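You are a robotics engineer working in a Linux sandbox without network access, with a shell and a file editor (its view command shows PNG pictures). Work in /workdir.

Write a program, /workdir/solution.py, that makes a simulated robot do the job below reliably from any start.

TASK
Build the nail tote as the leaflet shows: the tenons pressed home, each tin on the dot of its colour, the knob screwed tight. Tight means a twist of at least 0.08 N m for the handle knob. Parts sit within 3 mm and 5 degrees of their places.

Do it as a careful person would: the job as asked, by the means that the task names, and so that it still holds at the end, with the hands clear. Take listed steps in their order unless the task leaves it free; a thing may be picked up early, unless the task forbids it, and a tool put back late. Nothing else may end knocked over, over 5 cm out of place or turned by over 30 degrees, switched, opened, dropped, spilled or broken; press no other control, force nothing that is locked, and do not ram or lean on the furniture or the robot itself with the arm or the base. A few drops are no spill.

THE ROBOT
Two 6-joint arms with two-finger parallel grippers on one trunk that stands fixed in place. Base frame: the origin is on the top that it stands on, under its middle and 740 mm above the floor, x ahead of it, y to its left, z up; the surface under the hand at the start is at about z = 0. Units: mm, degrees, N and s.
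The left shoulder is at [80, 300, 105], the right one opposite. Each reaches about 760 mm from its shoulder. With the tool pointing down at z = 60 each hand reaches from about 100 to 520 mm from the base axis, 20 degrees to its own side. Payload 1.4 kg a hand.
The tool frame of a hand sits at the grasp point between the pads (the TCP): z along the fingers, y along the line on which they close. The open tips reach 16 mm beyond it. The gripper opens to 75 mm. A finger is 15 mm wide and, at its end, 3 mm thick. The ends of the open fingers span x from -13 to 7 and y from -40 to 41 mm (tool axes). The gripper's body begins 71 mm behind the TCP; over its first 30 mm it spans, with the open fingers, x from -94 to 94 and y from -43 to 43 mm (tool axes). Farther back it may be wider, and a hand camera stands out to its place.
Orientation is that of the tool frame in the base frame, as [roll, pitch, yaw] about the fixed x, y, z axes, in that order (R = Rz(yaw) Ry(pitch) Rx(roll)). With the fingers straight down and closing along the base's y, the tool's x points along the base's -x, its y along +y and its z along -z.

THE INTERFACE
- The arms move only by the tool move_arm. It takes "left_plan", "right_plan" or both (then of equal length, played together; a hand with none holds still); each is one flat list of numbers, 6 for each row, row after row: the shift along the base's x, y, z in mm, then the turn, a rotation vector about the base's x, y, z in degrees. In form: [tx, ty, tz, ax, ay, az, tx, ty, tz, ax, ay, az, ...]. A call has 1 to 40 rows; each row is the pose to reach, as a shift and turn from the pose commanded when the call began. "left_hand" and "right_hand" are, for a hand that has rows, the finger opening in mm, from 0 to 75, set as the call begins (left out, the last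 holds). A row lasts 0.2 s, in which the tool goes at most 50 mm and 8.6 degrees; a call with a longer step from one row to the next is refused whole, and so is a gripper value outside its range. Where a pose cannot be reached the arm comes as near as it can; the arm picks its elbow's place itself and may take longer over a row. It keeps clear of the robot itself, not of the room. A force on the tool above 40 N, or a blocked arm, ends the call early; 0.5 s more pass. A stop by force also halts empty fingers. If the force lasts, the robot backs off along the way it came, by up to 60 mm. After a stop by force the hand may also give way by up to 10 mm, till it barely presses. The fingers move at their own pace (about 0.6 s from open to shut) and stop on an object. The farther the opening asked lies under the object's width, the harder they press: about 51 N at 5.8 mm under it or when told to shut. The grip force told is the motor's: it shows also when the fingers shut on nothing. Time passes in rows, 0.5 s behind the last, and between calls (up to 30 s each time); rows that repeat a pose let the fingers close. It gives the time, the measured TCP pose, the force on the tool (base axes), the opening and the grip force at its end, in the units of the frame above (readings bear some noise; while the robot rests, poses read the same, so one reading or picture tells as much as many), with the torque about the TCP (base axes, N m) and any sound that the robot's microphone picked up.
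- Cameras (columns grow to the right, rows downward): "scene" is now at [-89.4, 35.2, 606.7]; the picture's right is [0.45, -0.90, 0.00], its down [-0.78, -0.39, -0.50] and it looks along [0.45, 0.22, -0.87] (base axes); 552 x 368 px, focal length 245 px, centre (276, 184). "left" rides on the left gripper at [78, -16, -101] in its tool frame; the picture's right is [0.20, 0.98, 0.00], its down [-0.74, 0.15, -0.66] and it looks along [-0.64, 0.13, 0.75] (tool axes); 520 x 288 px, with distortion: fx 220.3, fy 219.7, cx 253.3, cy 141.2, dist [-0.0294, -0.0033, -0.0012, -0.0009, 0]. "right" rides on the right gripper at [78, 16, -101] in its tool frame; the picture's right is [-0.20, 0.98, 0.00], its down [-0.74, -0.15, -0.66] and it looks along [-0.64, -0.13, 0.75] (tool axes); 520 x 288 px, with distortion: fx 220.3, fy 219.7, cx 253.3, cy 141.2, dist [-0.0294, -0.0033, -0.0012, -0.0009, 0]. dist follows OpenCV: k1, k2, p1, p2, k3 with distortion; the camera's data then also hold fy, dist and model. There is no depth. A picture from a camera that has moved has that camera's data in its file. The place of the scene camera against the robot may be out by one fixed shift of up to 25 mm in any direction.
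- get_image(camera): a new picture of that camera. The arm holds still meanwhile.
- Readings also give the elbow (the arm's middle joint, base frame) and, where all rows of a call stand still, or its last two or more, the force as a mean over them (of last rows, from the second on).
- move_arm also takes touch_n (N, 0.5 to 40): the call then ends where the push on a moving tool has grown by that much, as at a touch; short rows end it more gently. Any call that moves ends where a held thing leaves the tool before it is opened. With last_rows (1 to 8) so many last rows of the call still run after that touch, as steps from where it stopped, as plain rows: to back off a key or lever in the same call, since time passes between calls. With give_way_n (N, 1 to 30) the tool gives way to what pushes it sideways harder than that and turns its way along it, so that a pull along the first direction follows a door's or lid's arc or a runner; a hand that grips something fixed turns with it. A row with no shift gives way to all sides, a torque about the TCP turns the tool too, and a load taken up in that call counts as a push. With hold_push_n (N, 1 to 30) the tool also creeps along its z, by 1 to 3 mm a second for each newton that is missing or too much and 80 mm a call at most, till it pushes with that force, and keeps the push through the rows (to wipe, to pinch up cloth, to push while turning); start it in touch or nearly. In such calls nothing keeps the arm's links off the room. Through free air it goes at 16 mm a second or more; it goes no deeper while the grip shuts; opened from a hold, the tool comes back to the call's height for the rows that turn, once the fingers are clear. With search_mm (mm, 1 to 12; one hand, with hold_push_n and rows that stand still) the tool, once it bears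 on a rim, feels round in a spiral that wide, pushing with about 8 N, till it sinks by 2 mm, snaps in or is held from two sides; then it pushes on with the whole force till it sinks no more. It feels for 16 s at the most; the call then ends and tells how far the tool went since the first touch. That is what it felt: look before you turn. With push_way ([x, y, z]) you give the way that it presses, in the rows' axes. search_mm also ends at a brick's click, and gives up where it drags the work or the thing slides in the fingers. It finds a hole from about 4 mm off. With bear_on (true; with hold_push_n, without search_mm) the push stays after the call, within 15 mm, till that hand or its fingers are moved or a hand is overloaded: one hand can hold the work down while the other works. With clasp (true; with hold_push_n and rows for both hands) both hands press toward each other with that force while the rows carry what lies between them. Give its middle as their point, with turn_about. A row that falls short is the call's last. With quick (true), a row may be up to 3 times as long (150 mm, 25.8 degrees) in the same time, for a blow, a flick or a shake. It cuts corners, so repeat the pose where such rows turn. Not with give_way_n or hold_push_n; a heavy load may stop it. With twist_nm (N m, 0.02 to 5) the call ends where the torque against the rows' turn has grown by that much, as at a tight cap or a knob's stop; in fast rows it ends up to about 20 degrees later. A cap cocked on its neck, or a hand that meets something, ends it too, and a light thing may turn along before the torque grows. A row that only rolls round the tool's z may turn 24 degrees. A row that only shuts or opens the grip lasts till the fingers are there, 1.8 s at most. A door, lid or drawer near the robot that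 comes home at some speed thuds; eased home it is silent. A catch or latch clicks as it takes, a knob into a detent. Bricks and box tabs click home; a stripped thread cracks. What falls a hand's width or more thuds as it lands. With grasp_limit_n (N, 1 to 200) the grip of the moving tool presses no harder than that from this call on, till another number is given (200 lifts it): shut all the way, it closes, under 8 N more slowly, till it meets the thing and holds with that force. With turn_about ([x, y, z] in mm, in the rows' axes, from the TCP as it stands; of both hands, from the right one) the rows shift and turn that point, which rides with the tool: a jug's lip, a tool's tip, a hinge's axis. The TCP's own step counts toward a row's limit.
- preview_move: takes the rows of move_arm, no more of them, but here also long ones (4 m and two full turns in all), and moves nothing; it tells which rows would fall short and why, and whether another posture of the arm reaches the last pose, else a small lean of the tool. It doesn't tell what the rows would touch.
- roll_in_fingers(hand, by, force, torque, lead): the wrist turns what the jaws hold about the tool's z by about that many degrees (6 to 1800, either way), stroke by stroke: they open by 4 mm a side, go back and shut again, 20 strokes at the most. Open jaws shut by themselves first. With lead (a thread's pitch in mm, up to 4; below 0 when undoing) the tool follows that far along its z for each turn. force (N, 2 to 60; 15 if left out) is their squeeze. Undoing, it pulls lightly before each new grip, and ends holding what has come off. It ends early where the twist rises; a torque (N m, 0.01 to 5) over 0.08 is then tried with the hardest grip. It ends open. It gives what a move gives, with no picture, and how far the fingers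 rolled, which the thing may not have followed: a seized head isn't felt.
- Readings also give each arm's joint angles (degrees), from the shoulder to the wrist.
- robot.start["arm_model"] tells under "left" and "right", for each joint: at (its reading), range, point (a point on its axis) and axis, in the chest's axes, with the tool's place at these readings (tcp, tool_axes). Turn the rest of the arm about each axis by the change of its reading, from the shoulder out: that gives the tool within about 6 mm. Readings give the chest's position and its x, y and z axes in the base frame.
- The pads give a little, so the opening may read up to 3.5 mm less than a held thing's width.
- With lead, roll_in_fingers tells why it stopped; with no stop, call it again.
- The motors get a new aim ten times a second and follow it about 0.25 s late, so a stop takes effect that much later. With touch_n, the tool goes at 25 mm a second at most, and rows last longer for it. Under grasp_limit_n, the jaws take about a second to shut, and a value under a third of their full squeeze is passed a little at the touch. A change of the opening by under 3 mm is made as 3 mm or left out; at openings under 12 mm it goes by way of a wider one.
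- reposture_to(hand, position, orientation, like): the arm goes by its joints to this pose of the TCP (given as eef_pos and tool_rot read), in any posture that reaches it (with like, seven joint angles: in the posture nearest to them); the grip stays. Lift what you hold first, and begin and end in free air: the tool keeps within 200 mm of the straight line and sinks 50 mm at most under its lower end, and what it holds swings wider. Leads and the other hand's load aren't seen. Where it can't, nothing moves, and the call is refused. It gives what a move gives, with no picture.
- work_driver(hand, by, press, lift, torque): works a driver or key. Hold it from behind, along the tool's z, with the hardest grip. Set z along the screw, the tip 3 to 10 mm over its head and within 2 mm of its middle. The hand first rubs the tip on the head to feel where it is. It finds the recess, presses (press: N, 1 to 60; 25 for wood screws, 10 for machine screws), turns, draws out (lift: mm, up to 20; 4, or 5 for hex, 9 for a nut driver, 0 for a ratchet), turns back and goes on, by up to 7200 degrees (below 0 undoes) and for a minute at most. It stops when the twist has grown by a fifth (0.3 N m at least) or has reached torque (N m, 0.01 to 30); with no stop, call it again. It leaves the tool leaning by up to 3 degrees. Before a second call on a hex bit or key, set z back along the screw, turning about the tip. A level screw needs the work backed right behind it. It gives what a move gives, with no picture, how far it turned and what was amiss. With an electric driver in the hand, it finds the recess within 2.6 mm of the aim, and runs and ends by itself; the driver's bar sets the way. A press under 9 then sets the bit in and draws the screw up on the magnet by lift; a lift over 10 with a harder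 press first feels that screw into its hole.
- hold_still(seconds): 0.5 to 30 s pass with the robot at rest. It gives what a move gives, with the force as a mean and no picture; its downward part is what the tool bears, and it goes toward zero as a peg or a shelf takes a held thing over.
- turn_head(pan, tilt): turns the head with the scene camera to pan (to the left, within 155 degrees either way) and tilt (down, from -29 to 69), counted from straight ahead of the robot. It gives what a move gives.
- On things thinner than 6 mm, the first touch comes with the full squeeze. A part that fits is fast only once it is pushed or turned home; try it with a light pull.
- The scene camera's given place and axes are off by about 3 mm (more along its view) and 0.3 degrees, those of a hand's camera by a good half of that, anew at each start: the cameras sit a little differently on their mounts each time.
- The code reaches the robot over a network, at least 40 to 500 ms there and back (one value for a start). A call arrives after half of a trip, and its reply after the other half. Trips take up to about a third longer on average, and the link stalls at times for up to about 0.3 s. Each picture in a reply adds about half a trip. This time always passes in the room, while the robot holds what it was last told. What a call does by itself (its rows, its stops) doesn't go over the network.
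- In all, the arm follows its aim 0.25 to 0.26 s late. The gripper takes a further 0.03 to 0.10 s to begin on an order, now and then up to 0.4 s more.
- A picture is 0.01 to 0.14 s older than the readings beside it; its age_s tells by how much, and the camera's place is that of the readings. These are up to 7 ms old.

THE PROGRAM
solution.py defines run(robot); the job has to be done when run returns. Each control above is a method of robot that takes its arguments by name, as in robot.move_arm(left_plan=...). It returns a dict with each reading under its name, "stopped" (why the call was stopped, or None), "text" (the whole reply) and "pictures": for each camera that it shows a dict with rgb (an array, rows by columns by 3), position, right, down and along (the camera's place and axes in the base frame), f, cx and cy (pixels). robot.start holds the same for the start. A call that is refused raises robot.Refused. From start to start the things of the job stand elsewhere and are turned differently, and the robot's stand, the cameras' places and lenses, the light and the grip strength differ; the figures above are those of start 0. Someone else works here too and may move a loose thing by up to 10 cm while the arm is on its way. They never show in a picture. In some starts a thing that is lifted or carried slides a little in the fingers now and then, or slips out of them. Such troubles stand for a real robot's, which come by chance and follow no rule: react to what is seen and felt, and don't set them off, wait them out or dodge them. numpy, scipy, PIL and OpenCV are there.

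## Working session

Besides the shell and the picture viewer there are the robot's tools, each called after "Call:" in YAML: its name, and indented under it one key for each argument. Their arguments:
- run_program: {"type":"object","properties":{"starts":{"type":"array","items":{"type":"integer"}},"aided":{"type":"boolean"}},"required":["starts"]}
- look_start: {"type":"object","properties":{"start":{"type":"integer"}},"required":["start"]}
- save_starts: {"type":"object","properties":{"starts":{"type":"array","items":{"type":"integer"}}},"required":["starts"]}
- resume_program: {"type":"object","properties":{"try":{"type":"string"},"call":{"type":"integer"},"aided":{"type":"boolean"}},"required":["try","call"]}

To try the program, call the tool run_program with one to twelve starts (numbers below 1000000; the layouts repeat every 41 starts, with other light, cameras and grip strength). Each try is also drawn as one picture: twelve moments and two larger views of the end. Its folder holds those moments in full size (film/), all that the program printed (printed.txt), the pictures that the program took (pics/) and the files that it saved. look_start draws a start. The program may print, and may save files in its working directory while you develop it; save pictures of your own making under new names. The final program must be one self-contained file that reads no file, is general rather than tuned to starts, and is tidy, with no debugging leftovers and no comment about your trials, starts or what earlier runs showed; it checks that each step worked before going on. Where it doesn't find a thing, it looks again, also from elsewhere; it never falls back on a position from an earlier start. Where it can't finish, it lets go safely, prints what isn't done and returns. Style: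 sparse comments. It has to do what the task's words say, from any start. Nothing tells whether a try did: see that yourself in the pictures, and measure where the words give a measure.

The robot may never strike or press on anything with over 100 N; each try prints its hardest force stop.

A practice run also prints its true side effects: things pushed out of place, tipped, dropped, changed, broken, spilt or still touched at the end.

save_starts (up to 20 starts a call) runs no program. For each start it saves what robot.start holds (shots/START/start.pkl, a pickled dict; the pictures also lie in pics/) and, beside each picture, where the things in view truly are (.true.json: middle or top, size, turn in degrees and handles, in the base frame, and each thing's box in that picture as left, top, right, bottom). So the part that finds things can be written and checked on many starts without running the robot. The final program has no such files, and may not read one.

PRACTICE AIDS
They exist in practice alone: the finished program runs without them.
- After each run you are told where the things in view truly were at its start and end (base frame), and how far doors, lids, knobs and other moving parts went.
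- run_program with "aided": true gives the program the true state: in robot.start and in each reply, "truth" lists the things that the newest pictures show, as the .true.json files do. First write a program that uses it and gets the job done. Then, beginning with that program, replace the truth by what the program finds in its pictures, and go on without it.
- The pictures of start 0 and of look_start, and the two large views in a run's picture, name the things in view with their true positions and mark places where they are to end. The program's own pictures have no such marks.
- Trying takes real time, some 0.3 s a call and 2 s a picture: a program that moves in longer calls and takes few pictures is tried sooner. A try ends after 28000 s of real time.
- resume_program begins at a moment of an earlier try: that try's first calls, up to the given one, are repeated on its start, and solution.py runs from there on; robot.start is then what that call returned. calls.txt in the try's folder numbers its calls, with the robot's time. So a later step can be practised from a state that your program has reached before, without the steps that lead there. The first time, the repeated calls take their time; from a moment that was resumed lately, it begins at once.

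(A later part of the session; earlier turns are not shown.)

Call:
run_program:
  starts: [1]
  aided: true

```text
start 1: the program ran to its end; ended at 17 s after 17 calls; force stops 0; side effects: none; picture: runs/004_start1/film.png
truly, at the start (base frame, mm): tote floor middle [322.0, 139.0, 7.0], turned -94.0 degrees; long divider middle [435.0, 90.0, 24.0], turned -90.0 degrees; tote side middle [475.0, 90.0, 24.0], turned -90.0 degrees; tote side middle [515.0, 90.0, 24.0], turned -90.0 degrees; red nail tin middle [455.0, -103.0, 29.0], turned -8.0 degrees; yellow nail tin middle [385.0, -62.0, 29.0], turned -77.0 degrees; blue nail tin middle [452.0, -193.0, 29.0], turned 137.0 degrees; white nail tin middle [230.0, -38.0, 29.0], turned -170.0 degrees; black nail tin middle [89.0, 41.0, 29.0], turned -95.0 degrees; orange nail tin middle [301.0, -96.0, 29.0], turned -174.0 degrees; handle rod middle [459.0, 340.0, 22.0], turned 0.0 degrees; cross divider middle [310.0, 297.0, 30.0], turned -90.0 degrees; cross divider middle [310.0, 339.0, 30.0], turned -90.0 degrees; tote end middle [310.0, 381.0, 87.0], turned -90.0 degrees; tote end middle [310.0, 423.0, 87.0], turned -90.0 degrees; handle knob middle [123.0, 161.0, 11.0], turned 96.0 degrees
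truly, at the end (base frame, mm): tote floor middle [322.0, 139.0, 7.0], turned -94.0 degrees; long divider middle [435.0, 90.0, 24.0], turned -90.0 degrees; tote side middle [475.0, 95.0, 24.0], turned -90.0 degrees; tote side middle [515.0, 90.0, 24.0], turned -90.0 degrees; red nail tin middle [455.0, -103.0, 29.0], turned -8.0 degrees; yellow nail tin middle [385.0, -62.0, 29.0], turned -77.0 degrees; blue nail tin middle [452.0, -193.0, 29.0], turned 137.0 degrees; white nail tin middle [230.0, -38.0, 29.0], turned -170.0 degrees; black nail tin middle [89.0, 41.0, 29.0], turned -95.0 degrees; orange nail tin middle [301.0, -96.0, 29.0], turned -174.0 degrees; handle rod middle [459.0, 340.0, 22.0], turned 0.0 degrees; cross divider middle [310.0, 297.0, 30.0], turned -90.0 degrees; cross divider middle [310.0, 339.0, 30.0], turned -90.0 degrees; tote end middle [310.0, 381.0, 87.0], turned -90.0 degrees; tote end middle [310.0, 423.0, 87.0], turned -90.0 degrees; handle knob middle [123.0, 161.0, 11.0], turned 96.0 degrees
ht_eef_pos: [397.7, -293.1, 121.5]
right_tool_rot: [179.2, -1.2, 179.8]
right_ft_force: [0.2, 0.9, -0.6]
right_ft_torque: [-0.02, -0.01, 0.01]
right_gripper_width: 75.1
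right_grip_force: 0.0
right_joint angles: [0.7, 25.8, 0.0, 73.8, 81.6, 89.2, 0.8]
right_elbow: [195.0, -297.8, 343.1]
left joints allow a turn about the tool's z of: [120.0, -120.0]
chest position: [-0.2, -0.1, 105.0]
chest axes: [[1.0, 0.0, 0.0], [0.0, 1.0, 0.0], [0.0, 0.0, 1.0]]
head pan, tilt: [7.8, 60.4]
left cmd [400. 100. 260.] err [  -7.1   -0.3 -115.4] rerr [-0.1  3.7 -2.8] F [3.8, -2.4, 2.3] q [ 33.6  12.7   0.   86.8  57.4 103.   28.2] w 75.1 None None
taken dict_keys(['stopped', 'text', 'taken', 'truth', 'pictures'])
left cmd [520. 170. 330.] err [  3.4  -0.7 -99.1] rerr [-1.5 -2.8  1.8] F [-4.4, 1.0, -2.2] q [ 17.9  28.6   0.   48.9  66.1 100.7  16.7] w 75.1 None None
left cmd [520.  30. 330.] err [  -0.6   63.5 -108.2] rerr [-1.1 -0.1 -1.6] F [-1.7, 1.1, -1.0] q [ 26.8  46.7   0.   18.   82.5 103.3  21.6] w 75.1 None None
left cmd [510. 170. 230.] err [  -6.9   65.6 -116.5] rerr [0.  2.3 1.8] F [3.0, -0.9, 1.4] q [ 9.6 18.7  0.  88.5 40.6 96.2  9.6] w 75.1 None None
left cmd [510.  30. 230.] err [  -5.    61.6 -107. ] rerr [-1.3 -0.3 -1.7] F [-4.9, 1.9, -1.9] q [ 27.8  27.6   0.   74.5  45.  103.7  22.4] w 75.1 None None
left cmd [480. 100. 150.] err [   3.    60.9 -104.4] rerr [-0.6 -0.9  1.1] F [2.8, -1.2, 4.4] q [ 21.   19.6   0.  104.2  22.2 102.2  18.5] w 75.1 None None
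left cmd [397. 293. 300.] err [   8.9   40.  -127.1] rerr [ 0.4 -5.6  1.3] F [-4.8, -1.2, -3.6] q [-5.  23.5  0.  64.3 86.6 89.9 -3.7] w 75.1 None None
left cmd [200. 600. 300.] err [  21.1   17.7 -128.9] rerr [ 5.  -2.9 -3.7] F [-2.4, -5.3, -3.1] q [-62.5  25.5   0.   61.8  86.9  89.6  -6.2] w 75.1 None None
clock: 17.0
left_eef_pos: [220.5, 616.5, 171.5]
left_tool_rot: [179.9, 5.5, -123.7]
left_ft_force: [-2.4, -4.5, -3.4]
left_ft_torque: [0.04, 0.03, 0.0]
left_gripper_width: 75.1
left_grip_force: 0.0
left_joint angles: [-62.6, 25.5, 0.0, 61.8, 87.3, 89.6, -6.2]
left_elbow: [122.0, 418.9, 342.9]
right_eef_pos: [397.7, -293.1, 121.6]
right_tool_rot: [179.2, -1.2, 179.8]
right_ft_force: [0.0, -0.2, 0.1]
right_ft_torque: [-0.03, 0.01, 0.0]
right_gripper_width: 75.1
right_grip_force: 0.0
right_joint angles: [0.7, 25.8, 0.0, 73.8, 81.6, 89.2, 0.8]
right_elbow: [195.0, -297.8, 343.1]
chest position: [-0.2, -0.1, 105.0]
chest axes: [[1.0, 0.0, 0.0], [0.0, 1.0, 0.0], [0.0, 0.0, 1.0]]
head pan, tilt: [20.0, 55.0]
```

```bash
cd /workdir/runs/004_start1; ls . pics film; cat calls.txt | cut -c1-300; grep -v "^{" printed.txt | head -14 | cut -c1-600
```

```text
.:
calls.txt
film
film.png
log.pkl
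pics
printed.txt
solution.py

film:
00_0s.png
01_0s.png
02_6s.png
03_6s.png
04_11s.png
05_11s.png
06_17s.png
07_17s.png
08_17s.png
09_17s.png
10_17s.png
11_17s.png

pics:
000_left.json
000_left.png
000_right.json
000_right.png
000_scene.json
000_scene.png
003_left.json
003_left.png
005_left.json
005_left.png
008_left.json
008_left.png
010_left.json
010_left.png
012_left.json
012_left.png
015_left.json
015_left.png
020_scene.json
020_scene.png
1 1.0 s move_arm
2 2.6 s move_arm
3 2.8 s get_image
4 4.3 s move_arm
5 4.4 s get_image
6 5.7 s move_arm
7 5.9 s get_image
8 7.7 s move_arm
9 7.8 s get_image
10 9.4 s move_arm
11 9.5 s get_image
12 10.8 s move_arm
13 11.0 s get_image
14 13.1 s move_arm
15 15.7 s move_arm
16 17.0 s turn_head
17 17.1 s get_image
[{'name': 'tote floor', 'centre': [322.0, 139.0, 7.0], 'size': [236.0, 150.0, 14.0], 'yaw': -94.0, 'tilt': 0, 'foot_top_z': [0.0, 14.0]}, {'name': 'long divider', 'centre': [435.0, 90.0, 24.0], 'size': [178.0, 8.0, 40.0], 'yaw': -90.0, 'tilt': 0, 'foot_top_z': [4.0, 44.0]}, {'name': 'tote side', 'centre': [475.0, 90.0, 24.0], 'size': [230.0, 8.0, 40.0], 'yaw': -90.0, 'tilt': 0, 'foot_top_z': [4.0, 44.0]}, {'name': 'tote side', 'centre': [515.0, 90.0, 24.0], 'size': [230.0, 8.0, 40.0], 'yaw': -90.0, 'tilt': 0, 'foot_top_z': [4.0, 44.0]}, {'name': 'red nail tin', 'centre': [455.0, -103.0, 29.0],
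left cmd [397. 293. 260.] err [ 1.600e+00  1.000e-01 -1.086e+02] rerr [-0.8 -0.6  0.4] F [-3.4, 0.3, -1.8] q [ 0.7 25.3  0.  67.4 86.8 89.2  1.1] w 75.1 None None
clock: 1.0
left_eef_pos: [398.6, 293.1, 151.4]
left_tool_rot: [-179.2, 0.6, -179.6]
left_ft_force: [-3.4, 0.3, -1.8]
left_ft_torque: [-0.03, -0.03, 0.02]
left_gripper_width: 75.1
left_grip_force: 0.0
left_joint angles: [0.7, 25.3, 0.0, 67.4, 86.8, 89.2, 1.1]
left_elbow: [193.0, 297.9, 344.0]
left hand out of reach, approached as far as the arm can: row 2 (row 2: joint 4 at its end (1 is at the shoulder); short by 36.0 mm and 0.0 degrees)
right_eef_pos: [397.7, -293.1, 121.5]
right_tool_rot: [179.2, -1.2, 179.8]
```

```bash
cd /workdir/dev; cat > mont.py <<'EOF'
import sys
from PIL import Image, ImageDraw
# usage: mont.py out cols scale [rot] files...
out,cols,scale=sys.argv[1],int(sys.argv[2]),float(sys.argv[3]); fs=sys.argv[4:]
rot=fs[0]=='rot'
if rot: fs=fs[1:]
ims=[]
for f in fs:
    im=Image.open(f).convert('RGB')
    if rot and 'scene' not in f: im=im.rotate(180)
    im=im.resize((int(im.width*scale),int(im.height*scale)),Image.LANCZOS)
    ImageDraw.Draw(im).text((3,3),f.split('/')[-1],fill=(255,0,255)); ims.append(im)
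w=max(i.width for i in ims); h=max(i.height for i in ims)
M=Image.new('RGB',(w*cols,h*((len(ims)+cols-1)//cols)))
for i,im in enumerate(ims): M.paste(im,(w*(i%cols),h*(i//cols)))
M.save(out)
EOF
cd ../runs/004_start1/pics; python3 /workdir/dev/mont.py /tmp/a.png 2 1.7 rot 003_left.png 005_left.png 008_left.png 010_left.png 012_left.png 015_left.png
```

```text
(no output)
```

View /tmp/a.png

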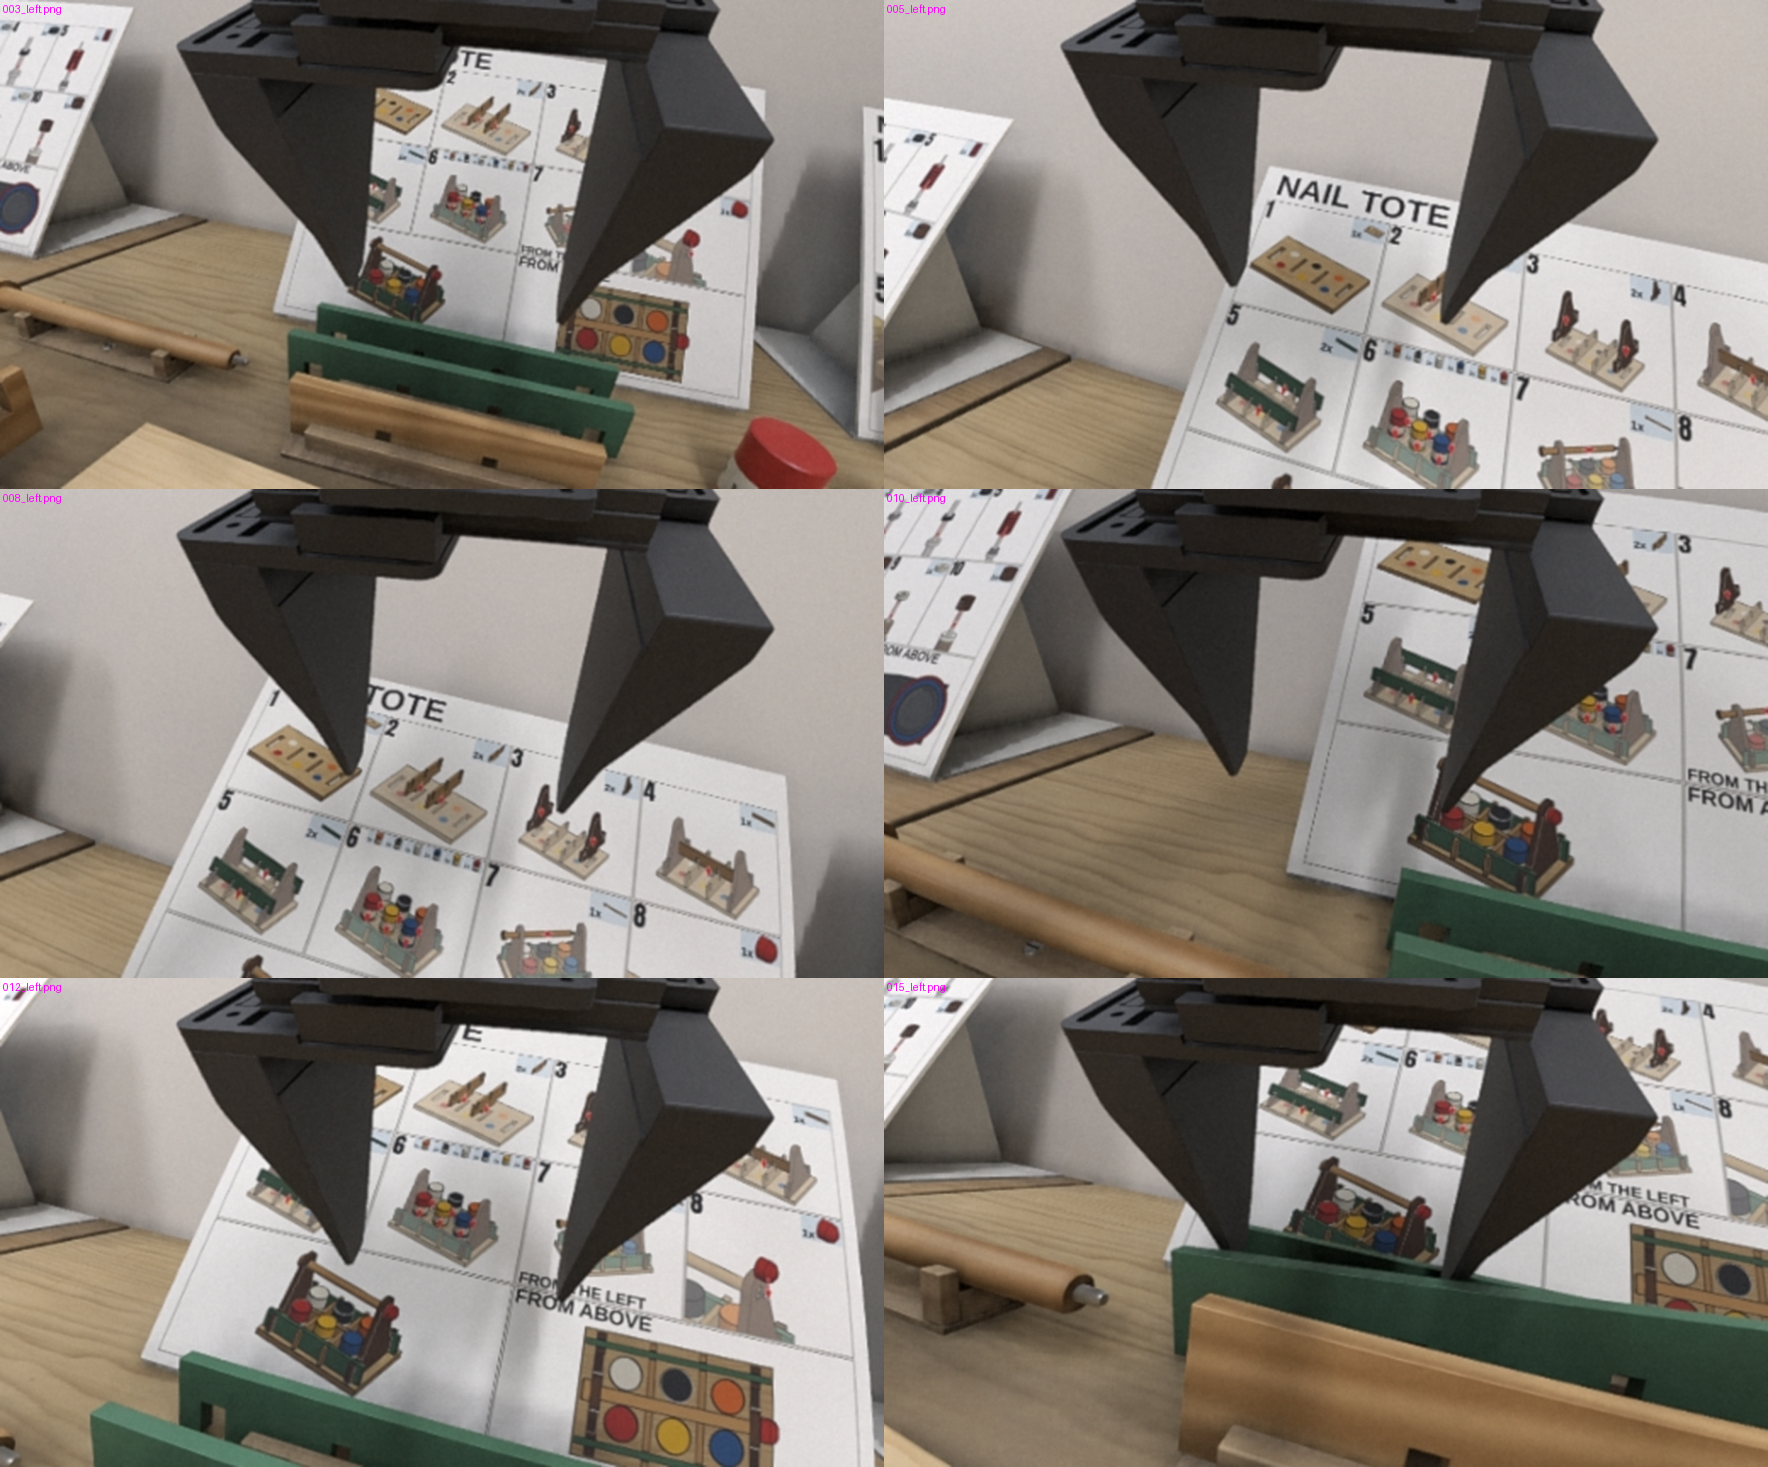

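```bash
cd /workdir/dev; cat > kin.py <<'EOF'
import numpy as np
from scipy.spatial.transform import Rotation as Rot
def rotv(v): return Rot.from_rotvec(np.radians(v)).as_matrix()
def vrot(R): return np.degrees(Rot.from_matrix(R).as_rotvec())
def rpy(a): return Rot.from_euler('xyz', a, degrees=True).as_matrix()
def Rz(a): return rotv([0,0,a])
def Ry(a): return rotv([0,a,0])
def Rx(a): return rotv([a,0,0])
DOWN=np.diag([-1.,1,-1])
SIDE={'left':1,'right':-1}
UP,FORE,BEND,L4,L5=264.0,252.2,13.78,74.0,165.7
LIM=np.array([[-148,173],[-88,118],[2,175],[-88,88],[2,178],[-118,118]],float)
def fk(side,q):
    s=SIDE[side]; q1,q2,q3,q4,q5,q6=q
    A=Rz(-s*q1); base=np.array([60,300*s,105.])
    sh=base+A@[20,0,0]
    el=sh+A@Ry(q2)@[0,0,UP]
    wr=el+A@Ry(q2+q3-BEND)@[0,0,FORE]
    B=A@Ry(q2+q3+q4)
    w5=wr+B@[0,0,L4]
    R=B@Rx(-s*(q5-90))@Rz(-s*q6)
    return w5+R@[0,0,L5],R,(sh,el,wr,w5)
def ik(side,p,R):
    s=SIDE[side]; z=R[:,2]
    w=p-L5*z-[60,300*s,105.]
    a=np.degrees(np.arctan2(w[1],w[0])); A=Rz(a)
    w=A.T@w; zl=A.T@z
    pit=np.degrees(np.arctan2(zl[0],zl[2]))
    if pit<-60: pit+=360
    b=np.degrees(np.arcsin(np.clip(-zl[1],-1,1)))
    u=w-[20,0,0]-Ry(pit)@[0,0,L4]; d=np.hypot(u[0],u[2])
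    c=(d*d-UP*UP-FORE*FORE)/(2*UP*FORE)
    if abs(c)>1: return None
    e=np.arccos(c)
    q2=np.degrees(np.arctan2(u[0],u[2])-np.arctan2(FORE*np.sin(e),UP+FORE*np.cos(e)))
    q3=np.degrees(e)+BEND
    M=(A@Ry(pit)@Rx(b)).T@R
    return np.array([-s*a,q2,q3,pit-q2-q3,90-s*b,-s*np.degrees(np.arctan2(M[1,0],M[0,0]))])
def margin(side,p,R):
    q=ik(side,np.array(p,float),R)
    if q is None: return -99
    return min((q-LIM[:,0]).min(),(LIM[:,1]-q).min(), q[2]-BEND-10)
EOF
python3 -c "
from kin import *
import pickle
np.set_printoptions(precision=1,suppress=True)
L=pickle.load(open('../runs/004_start1/log.pkl','rb'))
for d in L[1:]:
  for side in ['left']+(['right'] if d is L[1] else []):
    q=np.array(d[side+'_joint angles'])[[0,1,3,4,5,6]]
    p,R,_=fk(side,q); P=np.array(d[side+'_eef_pos']); RR=rpy(d[side+'_tool_rot'])
    print(p-P,vrot(R@RR.T),ik(side,P,RR)-q)
for tilt in (0,10,20,30,45):
  print(tilt,[(r,max([z for z in range(0,500,5) if margin('left',[60+r,300,z],Ry(-tilt)@DOWN)>0] or [-1])) for r in range(100,700,50)])
"

```

```text
[44.1  0.2  0.4] [ 0.  -0.1 -0. ] [  0.1 -10.1  13.8  -3.6  -0.    0.1]
[43.7 -0.6 -0.2] [-0.  0.  0.] [  0.2 -10.3  14.1  -3.8  -0.    0.2]
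[43.8 -0.1  1.1] [-0.   0.1 -0. ] [  0.1 -10.9  15.   -4.3   0.    0.1]
[39.1 -2.1 20.2] [ 0. -0.  0.] [ 3.5 -7.2 12.9 -4.9  1.3  3.3]
[34.3  2.3 26.9] [0.  0.1 0. ] [  1.9 -11.7  23.3 -11.4   1.1   1.5]
[35.6 -0.9 25.5] [ 0.  0. -0.] [  2.1 -20.5  41.6 -20.6   1.1   1.9]
[36.7  1.4 24.5] [-0.  -0.   0.1] [ 1.2 -7.1 14.6 -7.4  0.6  1. ]
[35.1 -0.4 26.1] [-0. -0. -0.] [ 2.3 -6.8 15.5 -8.2  1.3  2. ]
[35.3  0.7 26.1] [-0.1  0.  -0.1] [ 2.2 -4.1 11.9 -7.4  1.3  1.9]
[43.8  0.8  5.1] [-0.  0. -0.] [ -0.5 -11.1  16.   -4.9  -0.   -0.5]
[24.5 36.3  5.3] [ 0.  0. -0.] [ -0.8 -11.3  16.7  -5.4  -0.1  -0.8]
0 [(100, 120), (150, 150), (200, 170), (250, 180), (300, 175), (350, 165), (400, 140), (450, 105), (500, 40), (550, -1), (600, -1), (650, -1)]
10 [(100, 135), (150, 180), (200, 205), (250, 220), (300, 225), (350, 220), (400, 205), (450, 175), (500, 125), (550, 25), (600, -1), (650, -1)]
20 [(100, 160), (150, 215), (200, 245), (250, 265), (300, 275), (350, 270), (400, 260), (450, 240), (500, 200), (550, 130), (600, 5), (650, -1)]
30 [(100, 195), (150, 260), (200, 295), (250, 315), (300, 325), (350, 325), (400, 315), (450, 295), (500, 260), (550, 205), (600, 125), (650, -1)]
45 [(100, -1), (150, 340), (200, 375), (250, 395), (300, 405), (350, 405), (400, 400), (450, 375), (500, 345), (550, 300), (600, 245), (650, 160)]
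```

```bash
cd /workdir/dev; sed -i 's/return w5+R@\[0,0,L5\]/return w5+R@[44,0,L5]/; s/w=p-L5\*z-/w=p-R@[44,0,L5]-/' kin.py
python3 -c "
from kin import *
import pickle
np.set_printoptions(precision=1,suppress=True)
L=pickle.load(open('../runs/004_start1/log.pkl','rb'))
for d in L[1:6]:
  for side in ['left']+(['right'] if d is L[1] else []):
    q=np.array(d[side+'_joint angles'])[[0,1,3,4,5,6]]
    p,R,_=fk(side,q); P=np.array(d[side+'_eef_pos']); RR=rpy(d[side+'_tool_rot'])
    print(p-P,vrot(R@RR.T),ik(side,P,RR)-q)
for roll in (0,90):
 for tilt in (0,10,20,30,45):
  print(roll,tilt,[(r,max([z for z in range(0,500,5) if margin('left',[60+r,300,z],Ry(-tilt)@Rz(roll)@DOWN)>0] or [-1])) for r in range(50,700,50)])
"

```

```text
[ 0.1 -0.1  0.8] [ 0.  -0.1 -0. ] [-0.   0.   0.1 -0.1 -0.  -0. ]
[-0.3 -0.4  0.8] [-0.  0.  0.] [ 0.1  0.1  0.1 -0.2 -0.   0.1]
[-0.2 -0.4  0.7] [-0.   0.1 -0. ] [-0.1 -0.1  0.3 -0.3  0.  -0.1]
[-0.2 -0.3  0.7] [ 0. -0.  0.] [-0.1  0.   0.1 -0.1 -0.1 -0.1]
[-0.5  0.5  0. ] [0.  0.1 0. ] [ 0.   0.   0.  -0.2  0.   0. ]
[-0.4 -0.3  0.2] [ 0.  0. -0.] [-0.1 -0.2  0.4 -0.3 -0.  -0. ]
0 0 [(50, 115), (100, 150), (150, 170), (200, 175), (250, 175), (300, 165), (350, 145), (400, 110), (450, 50), (500, -1), (550, -1), (600, -1), (650, -1)]
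0 10 [(50, 120), (100, 170), (150, 195), (200, 210), (250, 215), (300, 210), (350, 200), (400, 170), (450, 130), (500, 40), (550, -1), (600, -1), (650, -1)]
0 20 [(50, 135), (100, 195), (150, 230), (200, 250), (250, 260), (300, 260), (350, 250), (400, 230), (450, 195), (500, 130), (550, 20), (600, -1), (650, -1)]
0 30 [(50, 150), (100, 225), (150, 265), (200, 290), (250, 300), (300, 305), (350, 300), (400, 280), (450, 250), (500, 200), (550, 125), (600, 0), (650, -1)]
0 45 [(50, -1), (100, 290), (150, 330), (200, 360), (250, 375), (300, 375), (350, 370), (400, 355), (450, 325), (500, 285), (550, 235), (600, 165), (650, 55)]
90 0 [(50, 85), (100, 125), (150, 155), (200, 170), (250, 180), (300, 175), (350, 165), (400, 140), (450, 100), (500, 35), (550, -1), (600, -1), (650, -1)]
90 10 [(50, 85), (100, 145), (150, 180), (200, 205), (250, 220), (300, 225), (350, 215), (400, 200), (450, 170), (500, 125), (550, 20), (600, -1), (650, -1)]
90 20 [(50, 55), (100, 155), (150, 215), (200, 245), (250, 265), (300, 275), (350, 270), (400, 260), (450, 235), (500, 195), (550, 125), (600, 0), (650, -1)]
90 30 [(50, 40), (100, 135), (150, 245), (200, 290), (250, 315), (300, 325), (350, 325), (400, 315), (450, 295), (500, 260), (550, 200), (600, 120), (650, -1)]
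90 45 [(50, 45), (100, 55), (150, 280), (200, 365), (250, 390), (300, 405), (350, 405), (400, 395), (450, 375), (500, 340), (550, 295), (600, 240), (650, 160)]
```

```bash
cd /workdir/dev; cat > base0.py <<'EOF'
import pickle, json, time
np.set_printoptions(precision=1,suppress=True,linewidth=200)
LOG=[]
def cam_in_tool(side):
    s=SIDE[side]
    M=np.array([[.2*s,.98,0],[-.74,.15*s,-.66],[-.64,.13*s,.75]]).T
    u,_,v=np.linalg.svd(M); return np.array([78,-16*s,-101.]),u@v
def look(side,eye,tgt,row=80,pref=None):
    c,M=cam_in_tool(side); eye=np.array(eye,float); d=np.array(tgt)-eye; d/=np.linalg.norm(d)
    ray=M@np.array([0,(row-141)/220,1]); ray/=np.linalg.norm(ray)
    R0=Rot.align_vectors([d],[ray])[0].as_matrix(); best=None
    for a in range(0,360,3):
        R=rotv(d*a)@R0; p=eye-R@c; m=min(margin(side,p,R),12)
        sc=m+(p[2]*0.02 if pref is None else -abs(np.linalg.norm(vrot(R@pref.T)))*.05)
        if best is None or sc>best[0]: best=(sc,p,R,m)
    return best[1],best[2]
class H:
    def __init__(s,robot,name):
        s.r=robot; s.n=name; s.see(robot.start); s.cp=s.p.copy(); s.cR=s.R.copy()
    def see(s,d):
        s.d=d; s.p=np.array(d[s.n+'_eef_pos']); s.R=rpy(d[s.n+'_tool_rot']); s.q=np.array(d[s.n+'_joint angles'])
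        LOG.append({k:v for k,v in d.items() if k!='pictures'})
    def go(s,p,R=None,step=40,astep=7,hand=None,rest=0,joint=False,**kw):
        p=np.array(p,float); R=s.cR if R is None else R
        assert margin(s.n,p,R)>0,(p,ik(s.n,p,R))
        dp=p-s.cp; dr=vrot(R@s.cR.T)
        n=int(max(1,np.ceil(np.linalg.norm(dp)/step),np.ceil(np.linalg.norm(dr)/astep)))
        rows=[list(dp*(i+1)/n)+list(dr*(i+1)/n) for i in range(n)]
        if joint:
            a,b=ik(s.n,s.cp,s.cR),ik(s.n,p,R)
            while True:
                P=[fk(s.n,a+(b-a)*(i+1)/n)[:2] for i in range(n)]; Q=[(s.cp,s.cR)]+P
                if all(np.linalg.norm(u[0]-v[0])<45 and np.linalg.norm(vrot(u[1]@v[1].T))<8 for u,v in zip(P,Q)): break
                n+=1
            rows=[list(u[0]-s.cp)+list(vrot(u[1]@s.cR.T)) for u in P]
        rows+= [rows[-1]]*rest
        a={s.n+'_plan':[float(x) for r in rows for x in r]}
        if hand is not None: a[s.n+'_hand']=hand
        d=s.r.move_arm(**a,**kw); s.see(d); s.cp=p; s.cR=R
        print(s.n[0],p,'err',(s.p-p),vrot(s.R@R.T),'F',d[s.n+'_ft_force'],'w',d[s.n+'_gripper_width'],d['stopped'],[l for l in d['text'].split('\n') if not l.startswith(('left_','right_','chest','head','clock','left joints','right joints'))])
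        return d
    def pic(s,cam=None):
        d=s.r.get_image(camera=cam or s.n); LOG.append({'pic':cam or s.n,'truth':d.get('truth')}); return d
EOF
cat > ex2.py <<'EOF'
def run(robot):
    L=H(robot,'left'); R=H(robot,'right')
    L.go([397,293,145]); L.go([397,200,145])
    for eye,tgt in (([300,130,200],[322,139,14]),([270,139,170],[322,139,14]),([250,100,200],[322,139,14])):
        L.go(*look('left',eye,tgt,70,DOWN),joint=True); L.pic()
    L.go([300,100,150],DOWN,joint=True)
    L.go([270,180,130],Rz(70)@DOWN,joint=True); L.pic()
    L.go([310,230,130],Rz(90)@DOWN,joint=True); L.pic()
    L.go([300,100,150],DOWN,joint=True)
    L.go([300,30,150],DOWN,joint=True)
    R.go([397,-293,200],Ry(-20)@DOWN)
    R.go(*look('right',[330,-230,250],[330,30,240],80),joint=True); R.pic()
    L.go([300,30,150],Rz(-90)@DOWN,joint=True,hand=20); R.pic()
    L.go([300,30,150],Rz(60)@DOWN,joint=True,hand=20); R.pic()
    R.go([250,-500,200],Rz(-45)@Ry(-20)@DOWN,joint=True)
    L.go([300,100,250],Ry(-30)@DOWN,joint=True)
    L.go([300,50,430],Rz(-45)@Ry(-70)@DOWN,joint=True,hand=75)
    robot.turn_head(pan=10,tilt=35); L.pic('scene')
    L.go([300,50,430],Rz(-45)@Ry(-70)@DOWN@Rz(90),joint=True,hand=20); L.pic('scene')
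    L.go([300,50,430],Rz(-45)@Ry(-70)@DOWN@Rz(-90),joint=True,hand=20); L.pic('scene')
    L.go([150,600,250],Rz(70)@Ry(-30)@DOWN,joint=True)
    robot.turn_head(pan=20,tilt=58); L.pic('scene')
    pickle.dump(LOG,open('log.pkl','wb'))
EOF
cat > fake.py <<'EOF'
import sys,pickle,numpy as np
sys.path.insert(0,'/workdir')
import solution as S
class R:
    def __init__(s,n): s.start=pickle.load(open(f'/workdir/shots/{n}/start.pkl','rb')); s.start['truth']=[]
    def __getattr__(s,k): return lambda *a,**kw: s.start
S.run(R(int(sys.argv[1])))
EOF
cat kin.py base0.py ex2.py > ../solution.py; python3 fake.py 1 | cut -c1-30
```

```text
l [397. 293. 145.] err [ -0.1 
l [397. 200. 145.] err [ -0.1 
l [341.8 154.8  80.9] err [ 55
l [340.3 145.8  62.5] err [ 56
l [323.1 133.3  99.6] err [ 73
l [300. 100. 150.] err [ 96.9 
l [270. 180. 130.] err [126.9 
l [310. 230. 130.] err [ 86.9 
l [300. 100. 150.] err [ 96.9 Traceback (most recent call last):
  File "/workdir/dev/fake.py", line 7, in <module>
    S.run(R(int(sys.argv[1])))
    ~~~~~^^^^^^^^^^^^^^^^^^^^^
  File "/workdir/solution.py", line 95, in run
    L.go([300,30,150],DOWN,joint=True)
    ~~~~^^^^^^^^^^^^^^^^^^^^^^^^^^^^^^
  File "/workdir/solution.py", line 67, in go
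    assert margin(s.n,p,R)>0,(p,ik(s.n,p,R))
           ^^^^^^^^^^^^^^^^^
AssertionError: (array([300.,  30., 150.]), array([43.6, 28.3, 63.5, 88.2, 90. , 43.6]))
```

```bash
cd /workdir/dev; sed -i 's/\[300,30,150\]/[300,60,130]/g; s/\[330,30,240\]/[330,60,220]/' ex2.py; cat kin.py base0.py ex2.py > ../solution.py; python3 fake.py 1 2>&1| cut -c1-130 | tail -8
```

```text
l [300.  60. 130.] err [ 96.9 233.1 -16.5] [-0.1  1.  90.4] F [-0.5, -0.3, -0.2] w 75.1 None []
l [300.  60. 130.] err [ 96.9 233.1 -16.5] [ -0.9   0.2 -59.6] F [-0.5, -0.3, -0.2] w 75.1 None []
r [ 250. -500.  200.] err [147.7 206.6 -78.4] [ 9.  19.8 44.4] F [0.2, 0.3, 0.1] w 75.1 None []
l [300. 100. 250.] err [  96.9  193.1 -136.5] [-0.8 30.6  0.2] F [-0.5, -0.3, -0.2] w 75.1 None []
l [300.  50. 430.] err [  96.9  243.1 -316.5] [26.8 67.1 39. ] F [-0.5, -0.3, -0.2] w 75.1 None []
l [300.  50. 430.] err [  96.9  243.1 -316.5] [-33.2  81.2 114.6] F [-0.5, -0.3, -0.2] w 75.1 None []
l [300.  50. 430.] err [  96.9  243.1 -316.5] [ 65.2  27.9 -39.3] F [-0.5, -0.3, -0.2] w 75.1 None []
l [150. 600. 250.] err [ 246.9 -306.9 -136.5] [-19.3  26.2 -68. ] F [-0.5, -0.3, -0.2] w 75.1 None []
```

Call:
run_program:
  starts: [1]
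  aided: true

```text
start 1: the program ran to its end; ended at 58 s after 34 calls; force stops 0; side effects: none; picture: runs/005_start1/film.png
truly, at the start (base frame, mm): tote floor middle [322.0, 139.0, 7.0], turned -94.0 degrees; long divider middle [435.0, 90.0, 24.0], turned -90.0 degrees; tote side middle [475.0, 90.0, 24.0], turned -90.0 degrees; tote side middle [515.0, 90.0, 24.0], turned -90.0 degrees; red nail tin middle [455.0, -103.0, 29.0], turned -8.0 degrees; yellow nail tin middle [385.0, -62.0, 29.0], turned -77.0 degrees; blue nail tin middle [452.0, -193.0, 29.0], turned 137.0 degrees; white nail tin middle [230.0, -38.0, 29.0], turned -170.0 degrees; black nail tin middle [89.0, 41.0, 29.0], turned -95.0 degrees; orange nail tin middle [301.0, -96.0, 29.0], turned -174.0 degrees; handle rod middle [459.0, 340.0, 22.0], turned 0.0 degrees; cross divider middle [310.0, 297.0, 30.0], turned -90.0 degrees; cross divider middle [310.0, 339.0, 30.0], turned -90.0 degrees; tote end middle [310.0, 381.0, 87.0], turned -90.0 degrees; tote end middle [310.0, 423.0, 87.0], turned -90.0 degrees; handle knob middle [123.0, 161.0, 11.0], turned 96.0 degrees
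truly, at the end (base frame, mm): tote floor middle [322.0, 139.0, 7.0], turned -94.0 degrees; long divider middle [435.0, 90.0, 24.0], turned -90.0 degrees; tote side middle [475.0, 90.0, 24.0], turned -90.0 degrees; tote side middle [515.0, 90.0, 24.0], turned -90.0 degrees; red nail tin middle [455.0, -103.0, 29.0], turned -8.0 degrees; yellow nail tin middle [385.0, -62.0, 29.0], turned -77.0 degrees; blue nail tin middle [452.0, -193.0, 29.0], turned 137.0 degrees; white nail tin middle [230.0, -38.0, 29.0], turned -170.0 degrees; black nail tin middle [89.0, 41.0, 29.0], turned -95.0 degrees; orange nail tin middle [301.0, -96.0, 29.0], turned -174.0 degrees; handle rod middle [459.0, 340.0, 22.0], turned 0.0 degrees; cross divider middle [310.0, 297.0, 30.0], turned -90.0 degrees; cross divider middle [310.0, 339.0, 30.0], turned -90.0 degrees; tote end middle [310.0, 381.0, 87.0], turned -90.0 degrees; tote end middle [310.0, 423.0, 87.0], turned -90.0 degrees; handle knob middle [123.0, 161.0, 11.0], turned 96.0 degrees
l [397. 293. 145.] err [ 5.5  0.  -0.9] [-0.1 -1.8 -0. ] F [-2.7, 0.3, -1.0] w 75.1 None []
l [397. 200. 145.] err [-0.5  3.2  1.9] [-0.3 -0.8 -1.6] F [-4.3, 1.5, -2.1] w 75.1 None []
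l [341.8 154.8  80.9] err [-1.4  8.8 -5.5] [ 1.7  1.4 -2. ] F [3.9, -2.1, 0.1] w 75.1 None []
l [340.3 145.8  62.5] err [-1.  -0.9 -3.2] [-0.3  2.3  2.1] F [4.2, -1.1, 1.0] w 75.1 None []
l [323.1 133.3  99.6] err [ 0.2 -2.5 -8.2] [-1.4  1.2 -2.2] F [-0.3, 0.5, -1.2] w 75.1 None []
l [300. 100. 150.] err [ 4.7  0.4 -8.8] [ 0.7 -0.3  0.9] F [0.8, -0.8, -1.3] w 75.1 None []
l [270. 180. 130.] err [-1.   0.2  0.8] [ 0.9  0.6 -2.6] F [1.8, -1.7, 2.1] w 75.1 None []
l [310. 230. 130.] err [-7.9  1.4 -2.5] [ 0.8  1.  -1.5] F [-2.7, -0.7, -1.4] w 75.1 None []
l [300. 100. 150.] err [0.1 1.7 0.1] [-0.2 -1.   2.2] F [-3.1, 2.6, -3.1] w 75.1 None []
l [300.  60. 130.] err [-6.2  9.1  0.6] [ 0.9  0.5 -0.9] F [-3.1, 3.3, -2.4] w 75.1 None []
r [ 397. -293.  200.] err [-2.  -0.4 -0.5] [0.6 1.1 0.1] F [2.5, -0.8, 3.2] w 75.1 None []
r [ 330.3 -102.3  265.1] err [ 2.9 -5.8 -5.2] [-2.   1.9 -2.4] F [3.6, -0.6, 2.4] w 75.1 None []
l [300.  60. 130.] err [-3.3  6.6  2.1] [ 0.4 -0.2  2.8] F [-2.7, 3.6, -1.7] w 20.0 None []
l [300.  60. 130.] err [-2.  -1.5 -4.3] [ 1.1  0.8 -2.9] F [3.2, -1.9, 1.3] w 20.0 None []
r [ 250. -500.  200.] err [ 7.4 -1.6  0.1] [ 0.2 -0.7  2.2] F [2.3, -1.5, 1.9] w 75.1 None []
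l [300. 100. 250.] err [ 1.8 -5.4 -8.2] [-1.3  1.7  1.8] F [0.8, 1.2, -1.4] w 20.0 None []
l [300.  50. 430.] err [  4.   4. -13.] [1.1 2.5 2. ] F [0.6, 1.4, -1.3] w 75.1 None []
l [300.  50. 430.] err [ 0.3 -1.  -4.4] [-0.6  2.5  0.4] F [1.8, -2.0, 3.9] w 20.4 None []
l [300.  50. 430.] err [ 1.4 -0.9 -2.9] [ 2.3 -1.3 -0.2] F [0.7, -2.3, 3.3] w 20.4 None []
l [150. 600. 250.] err [ 4.4 -1.3 -1.1] [-0.1 -1.3  0.6] F [0.0, -3.3, -2.9] w 20.4 None []
```

```bash
cd /workdir/runs/005_start1/pics; ls *.png | tr '\n' ' '; python3 /workdir/dev/mont.py /tmp/a.png 2 1.6 rot $(ls *_left.png *_right.png | grep -v ^000 | sort)
```

```text
000_left.png 000_right.png 000_scene.png 004_left.png 007_left.png 009_left.png 013_left.png 015_left.png 022_right.png 024_right.png 027_right.png 034_scene.png 036_scene.png 039_scene.png 043_scene.png 
```

View /tmp/a.png

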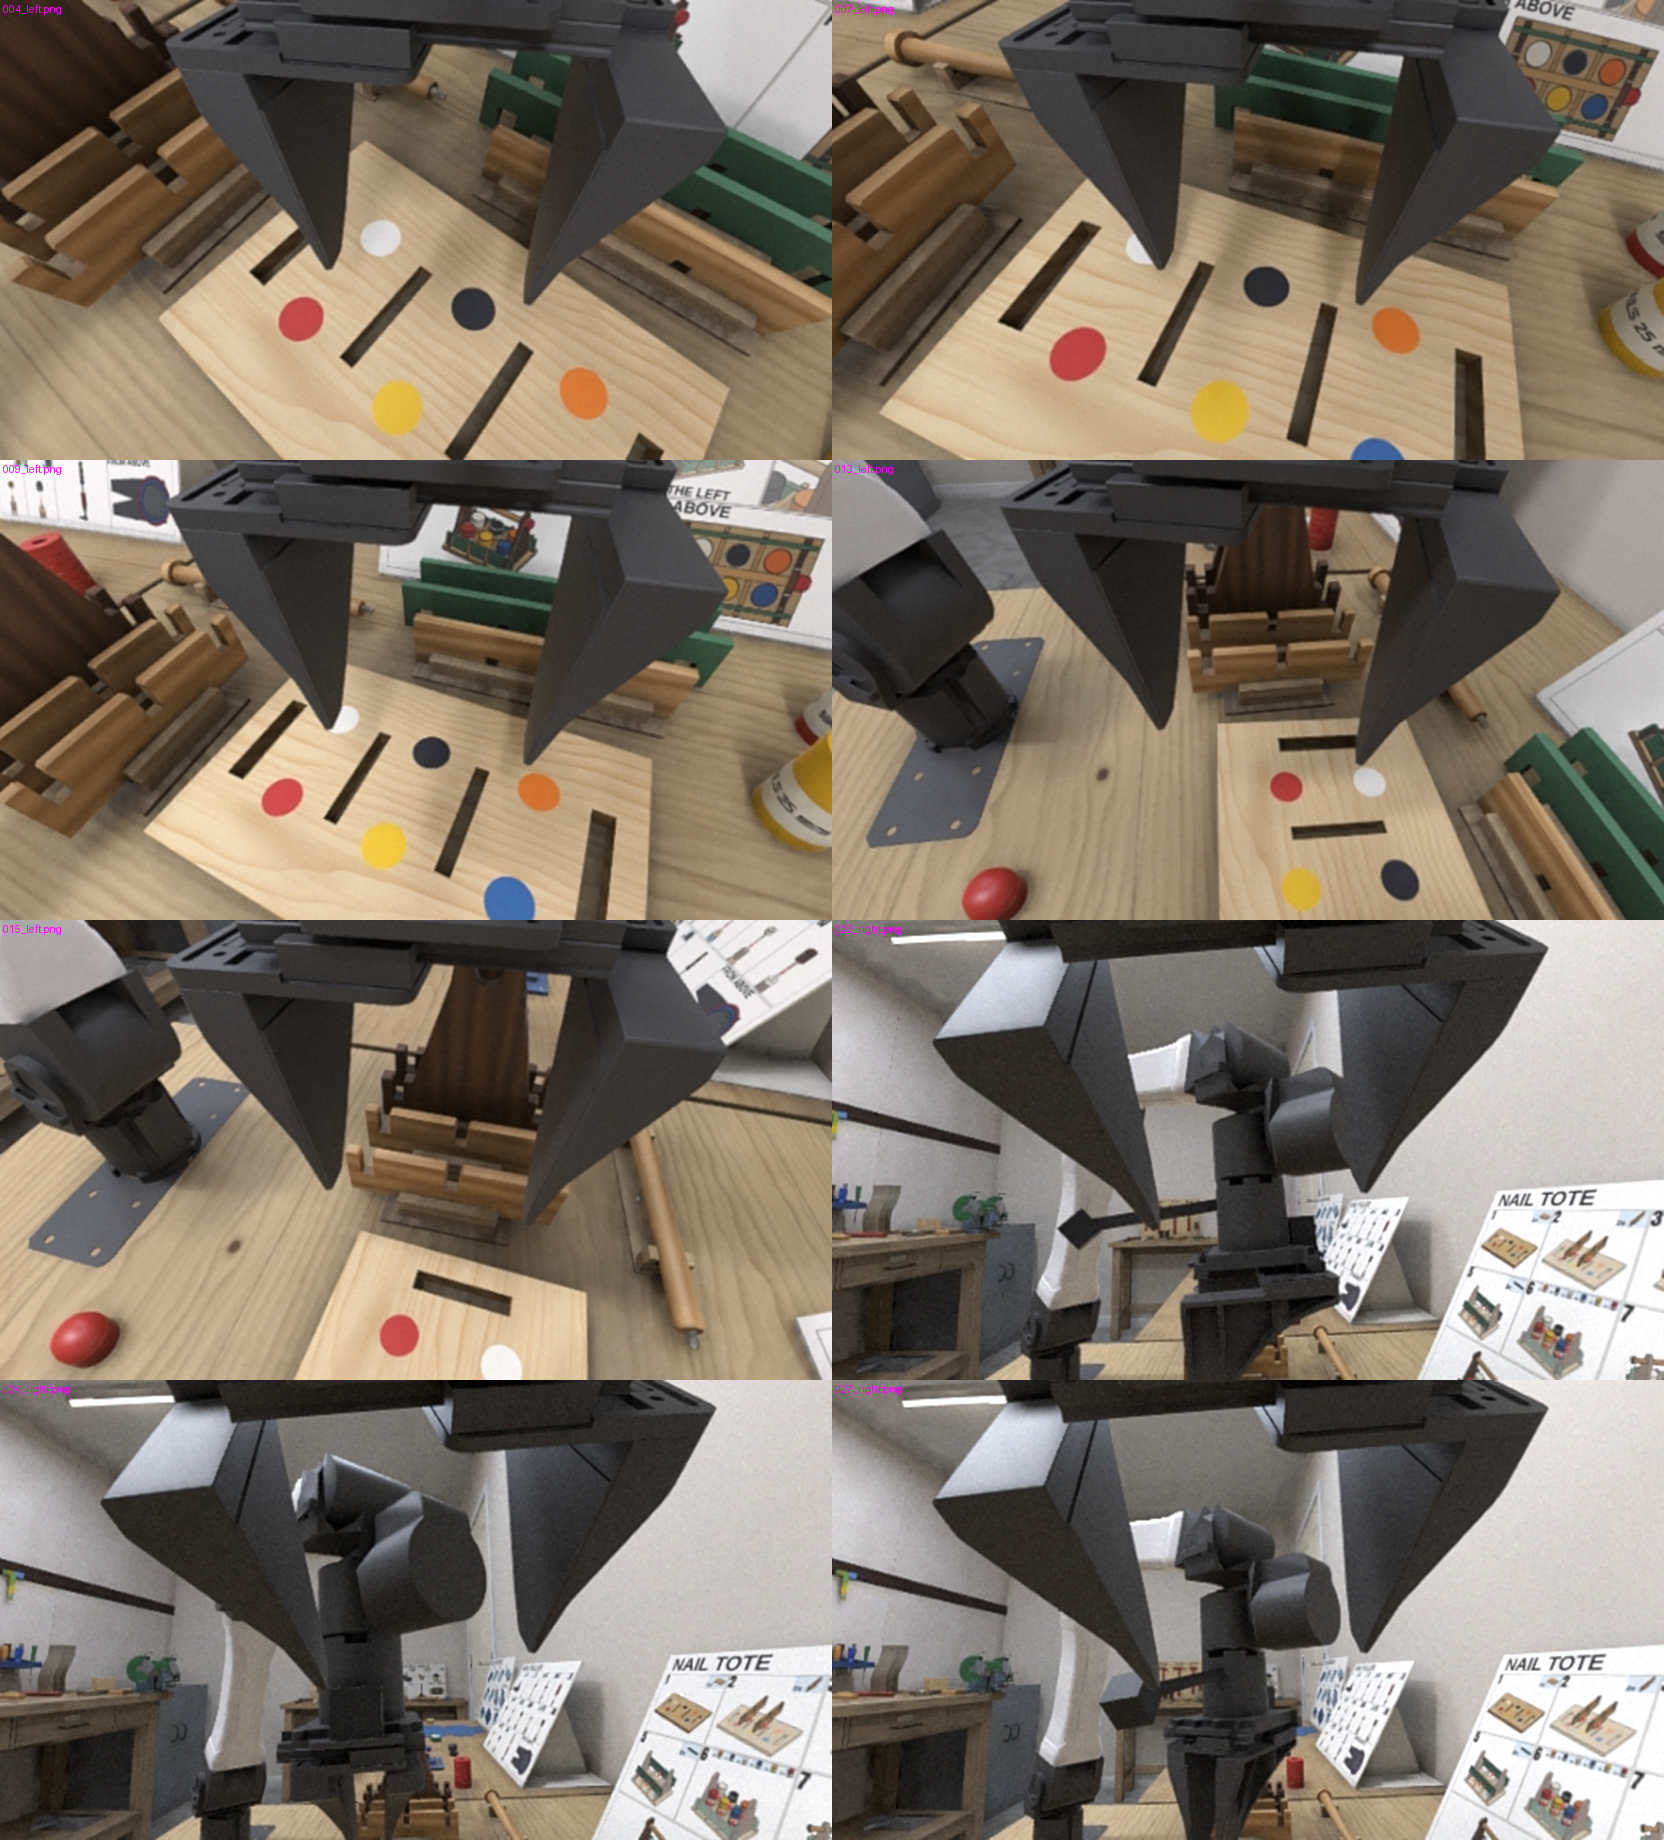

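```bash
cd /workdir/runs/005_start1/pics; python3 -c "
from PIL import Image
M=Image.new('RGB',(1800,1100))
for i,n in enumerate(['034','036','039']):
    M.paste(Image.open(n+'_scene.png').crop((150,20,390,220)).resize((600,500),Image.LANCZOS),(600*i,0))
M.paste(Image.open('043_scene.png').crop((100,60,460,300)).resize((900,600),Image.LANCZOS),(0,500))
M.paste(Image.open('022_right.png').rotate(180).crop((120,40,380,288)).resize((629,600),Image.LANCZOS),(900,500))
M.save('/tmp/a.png')"
```

```text
(no output)
```

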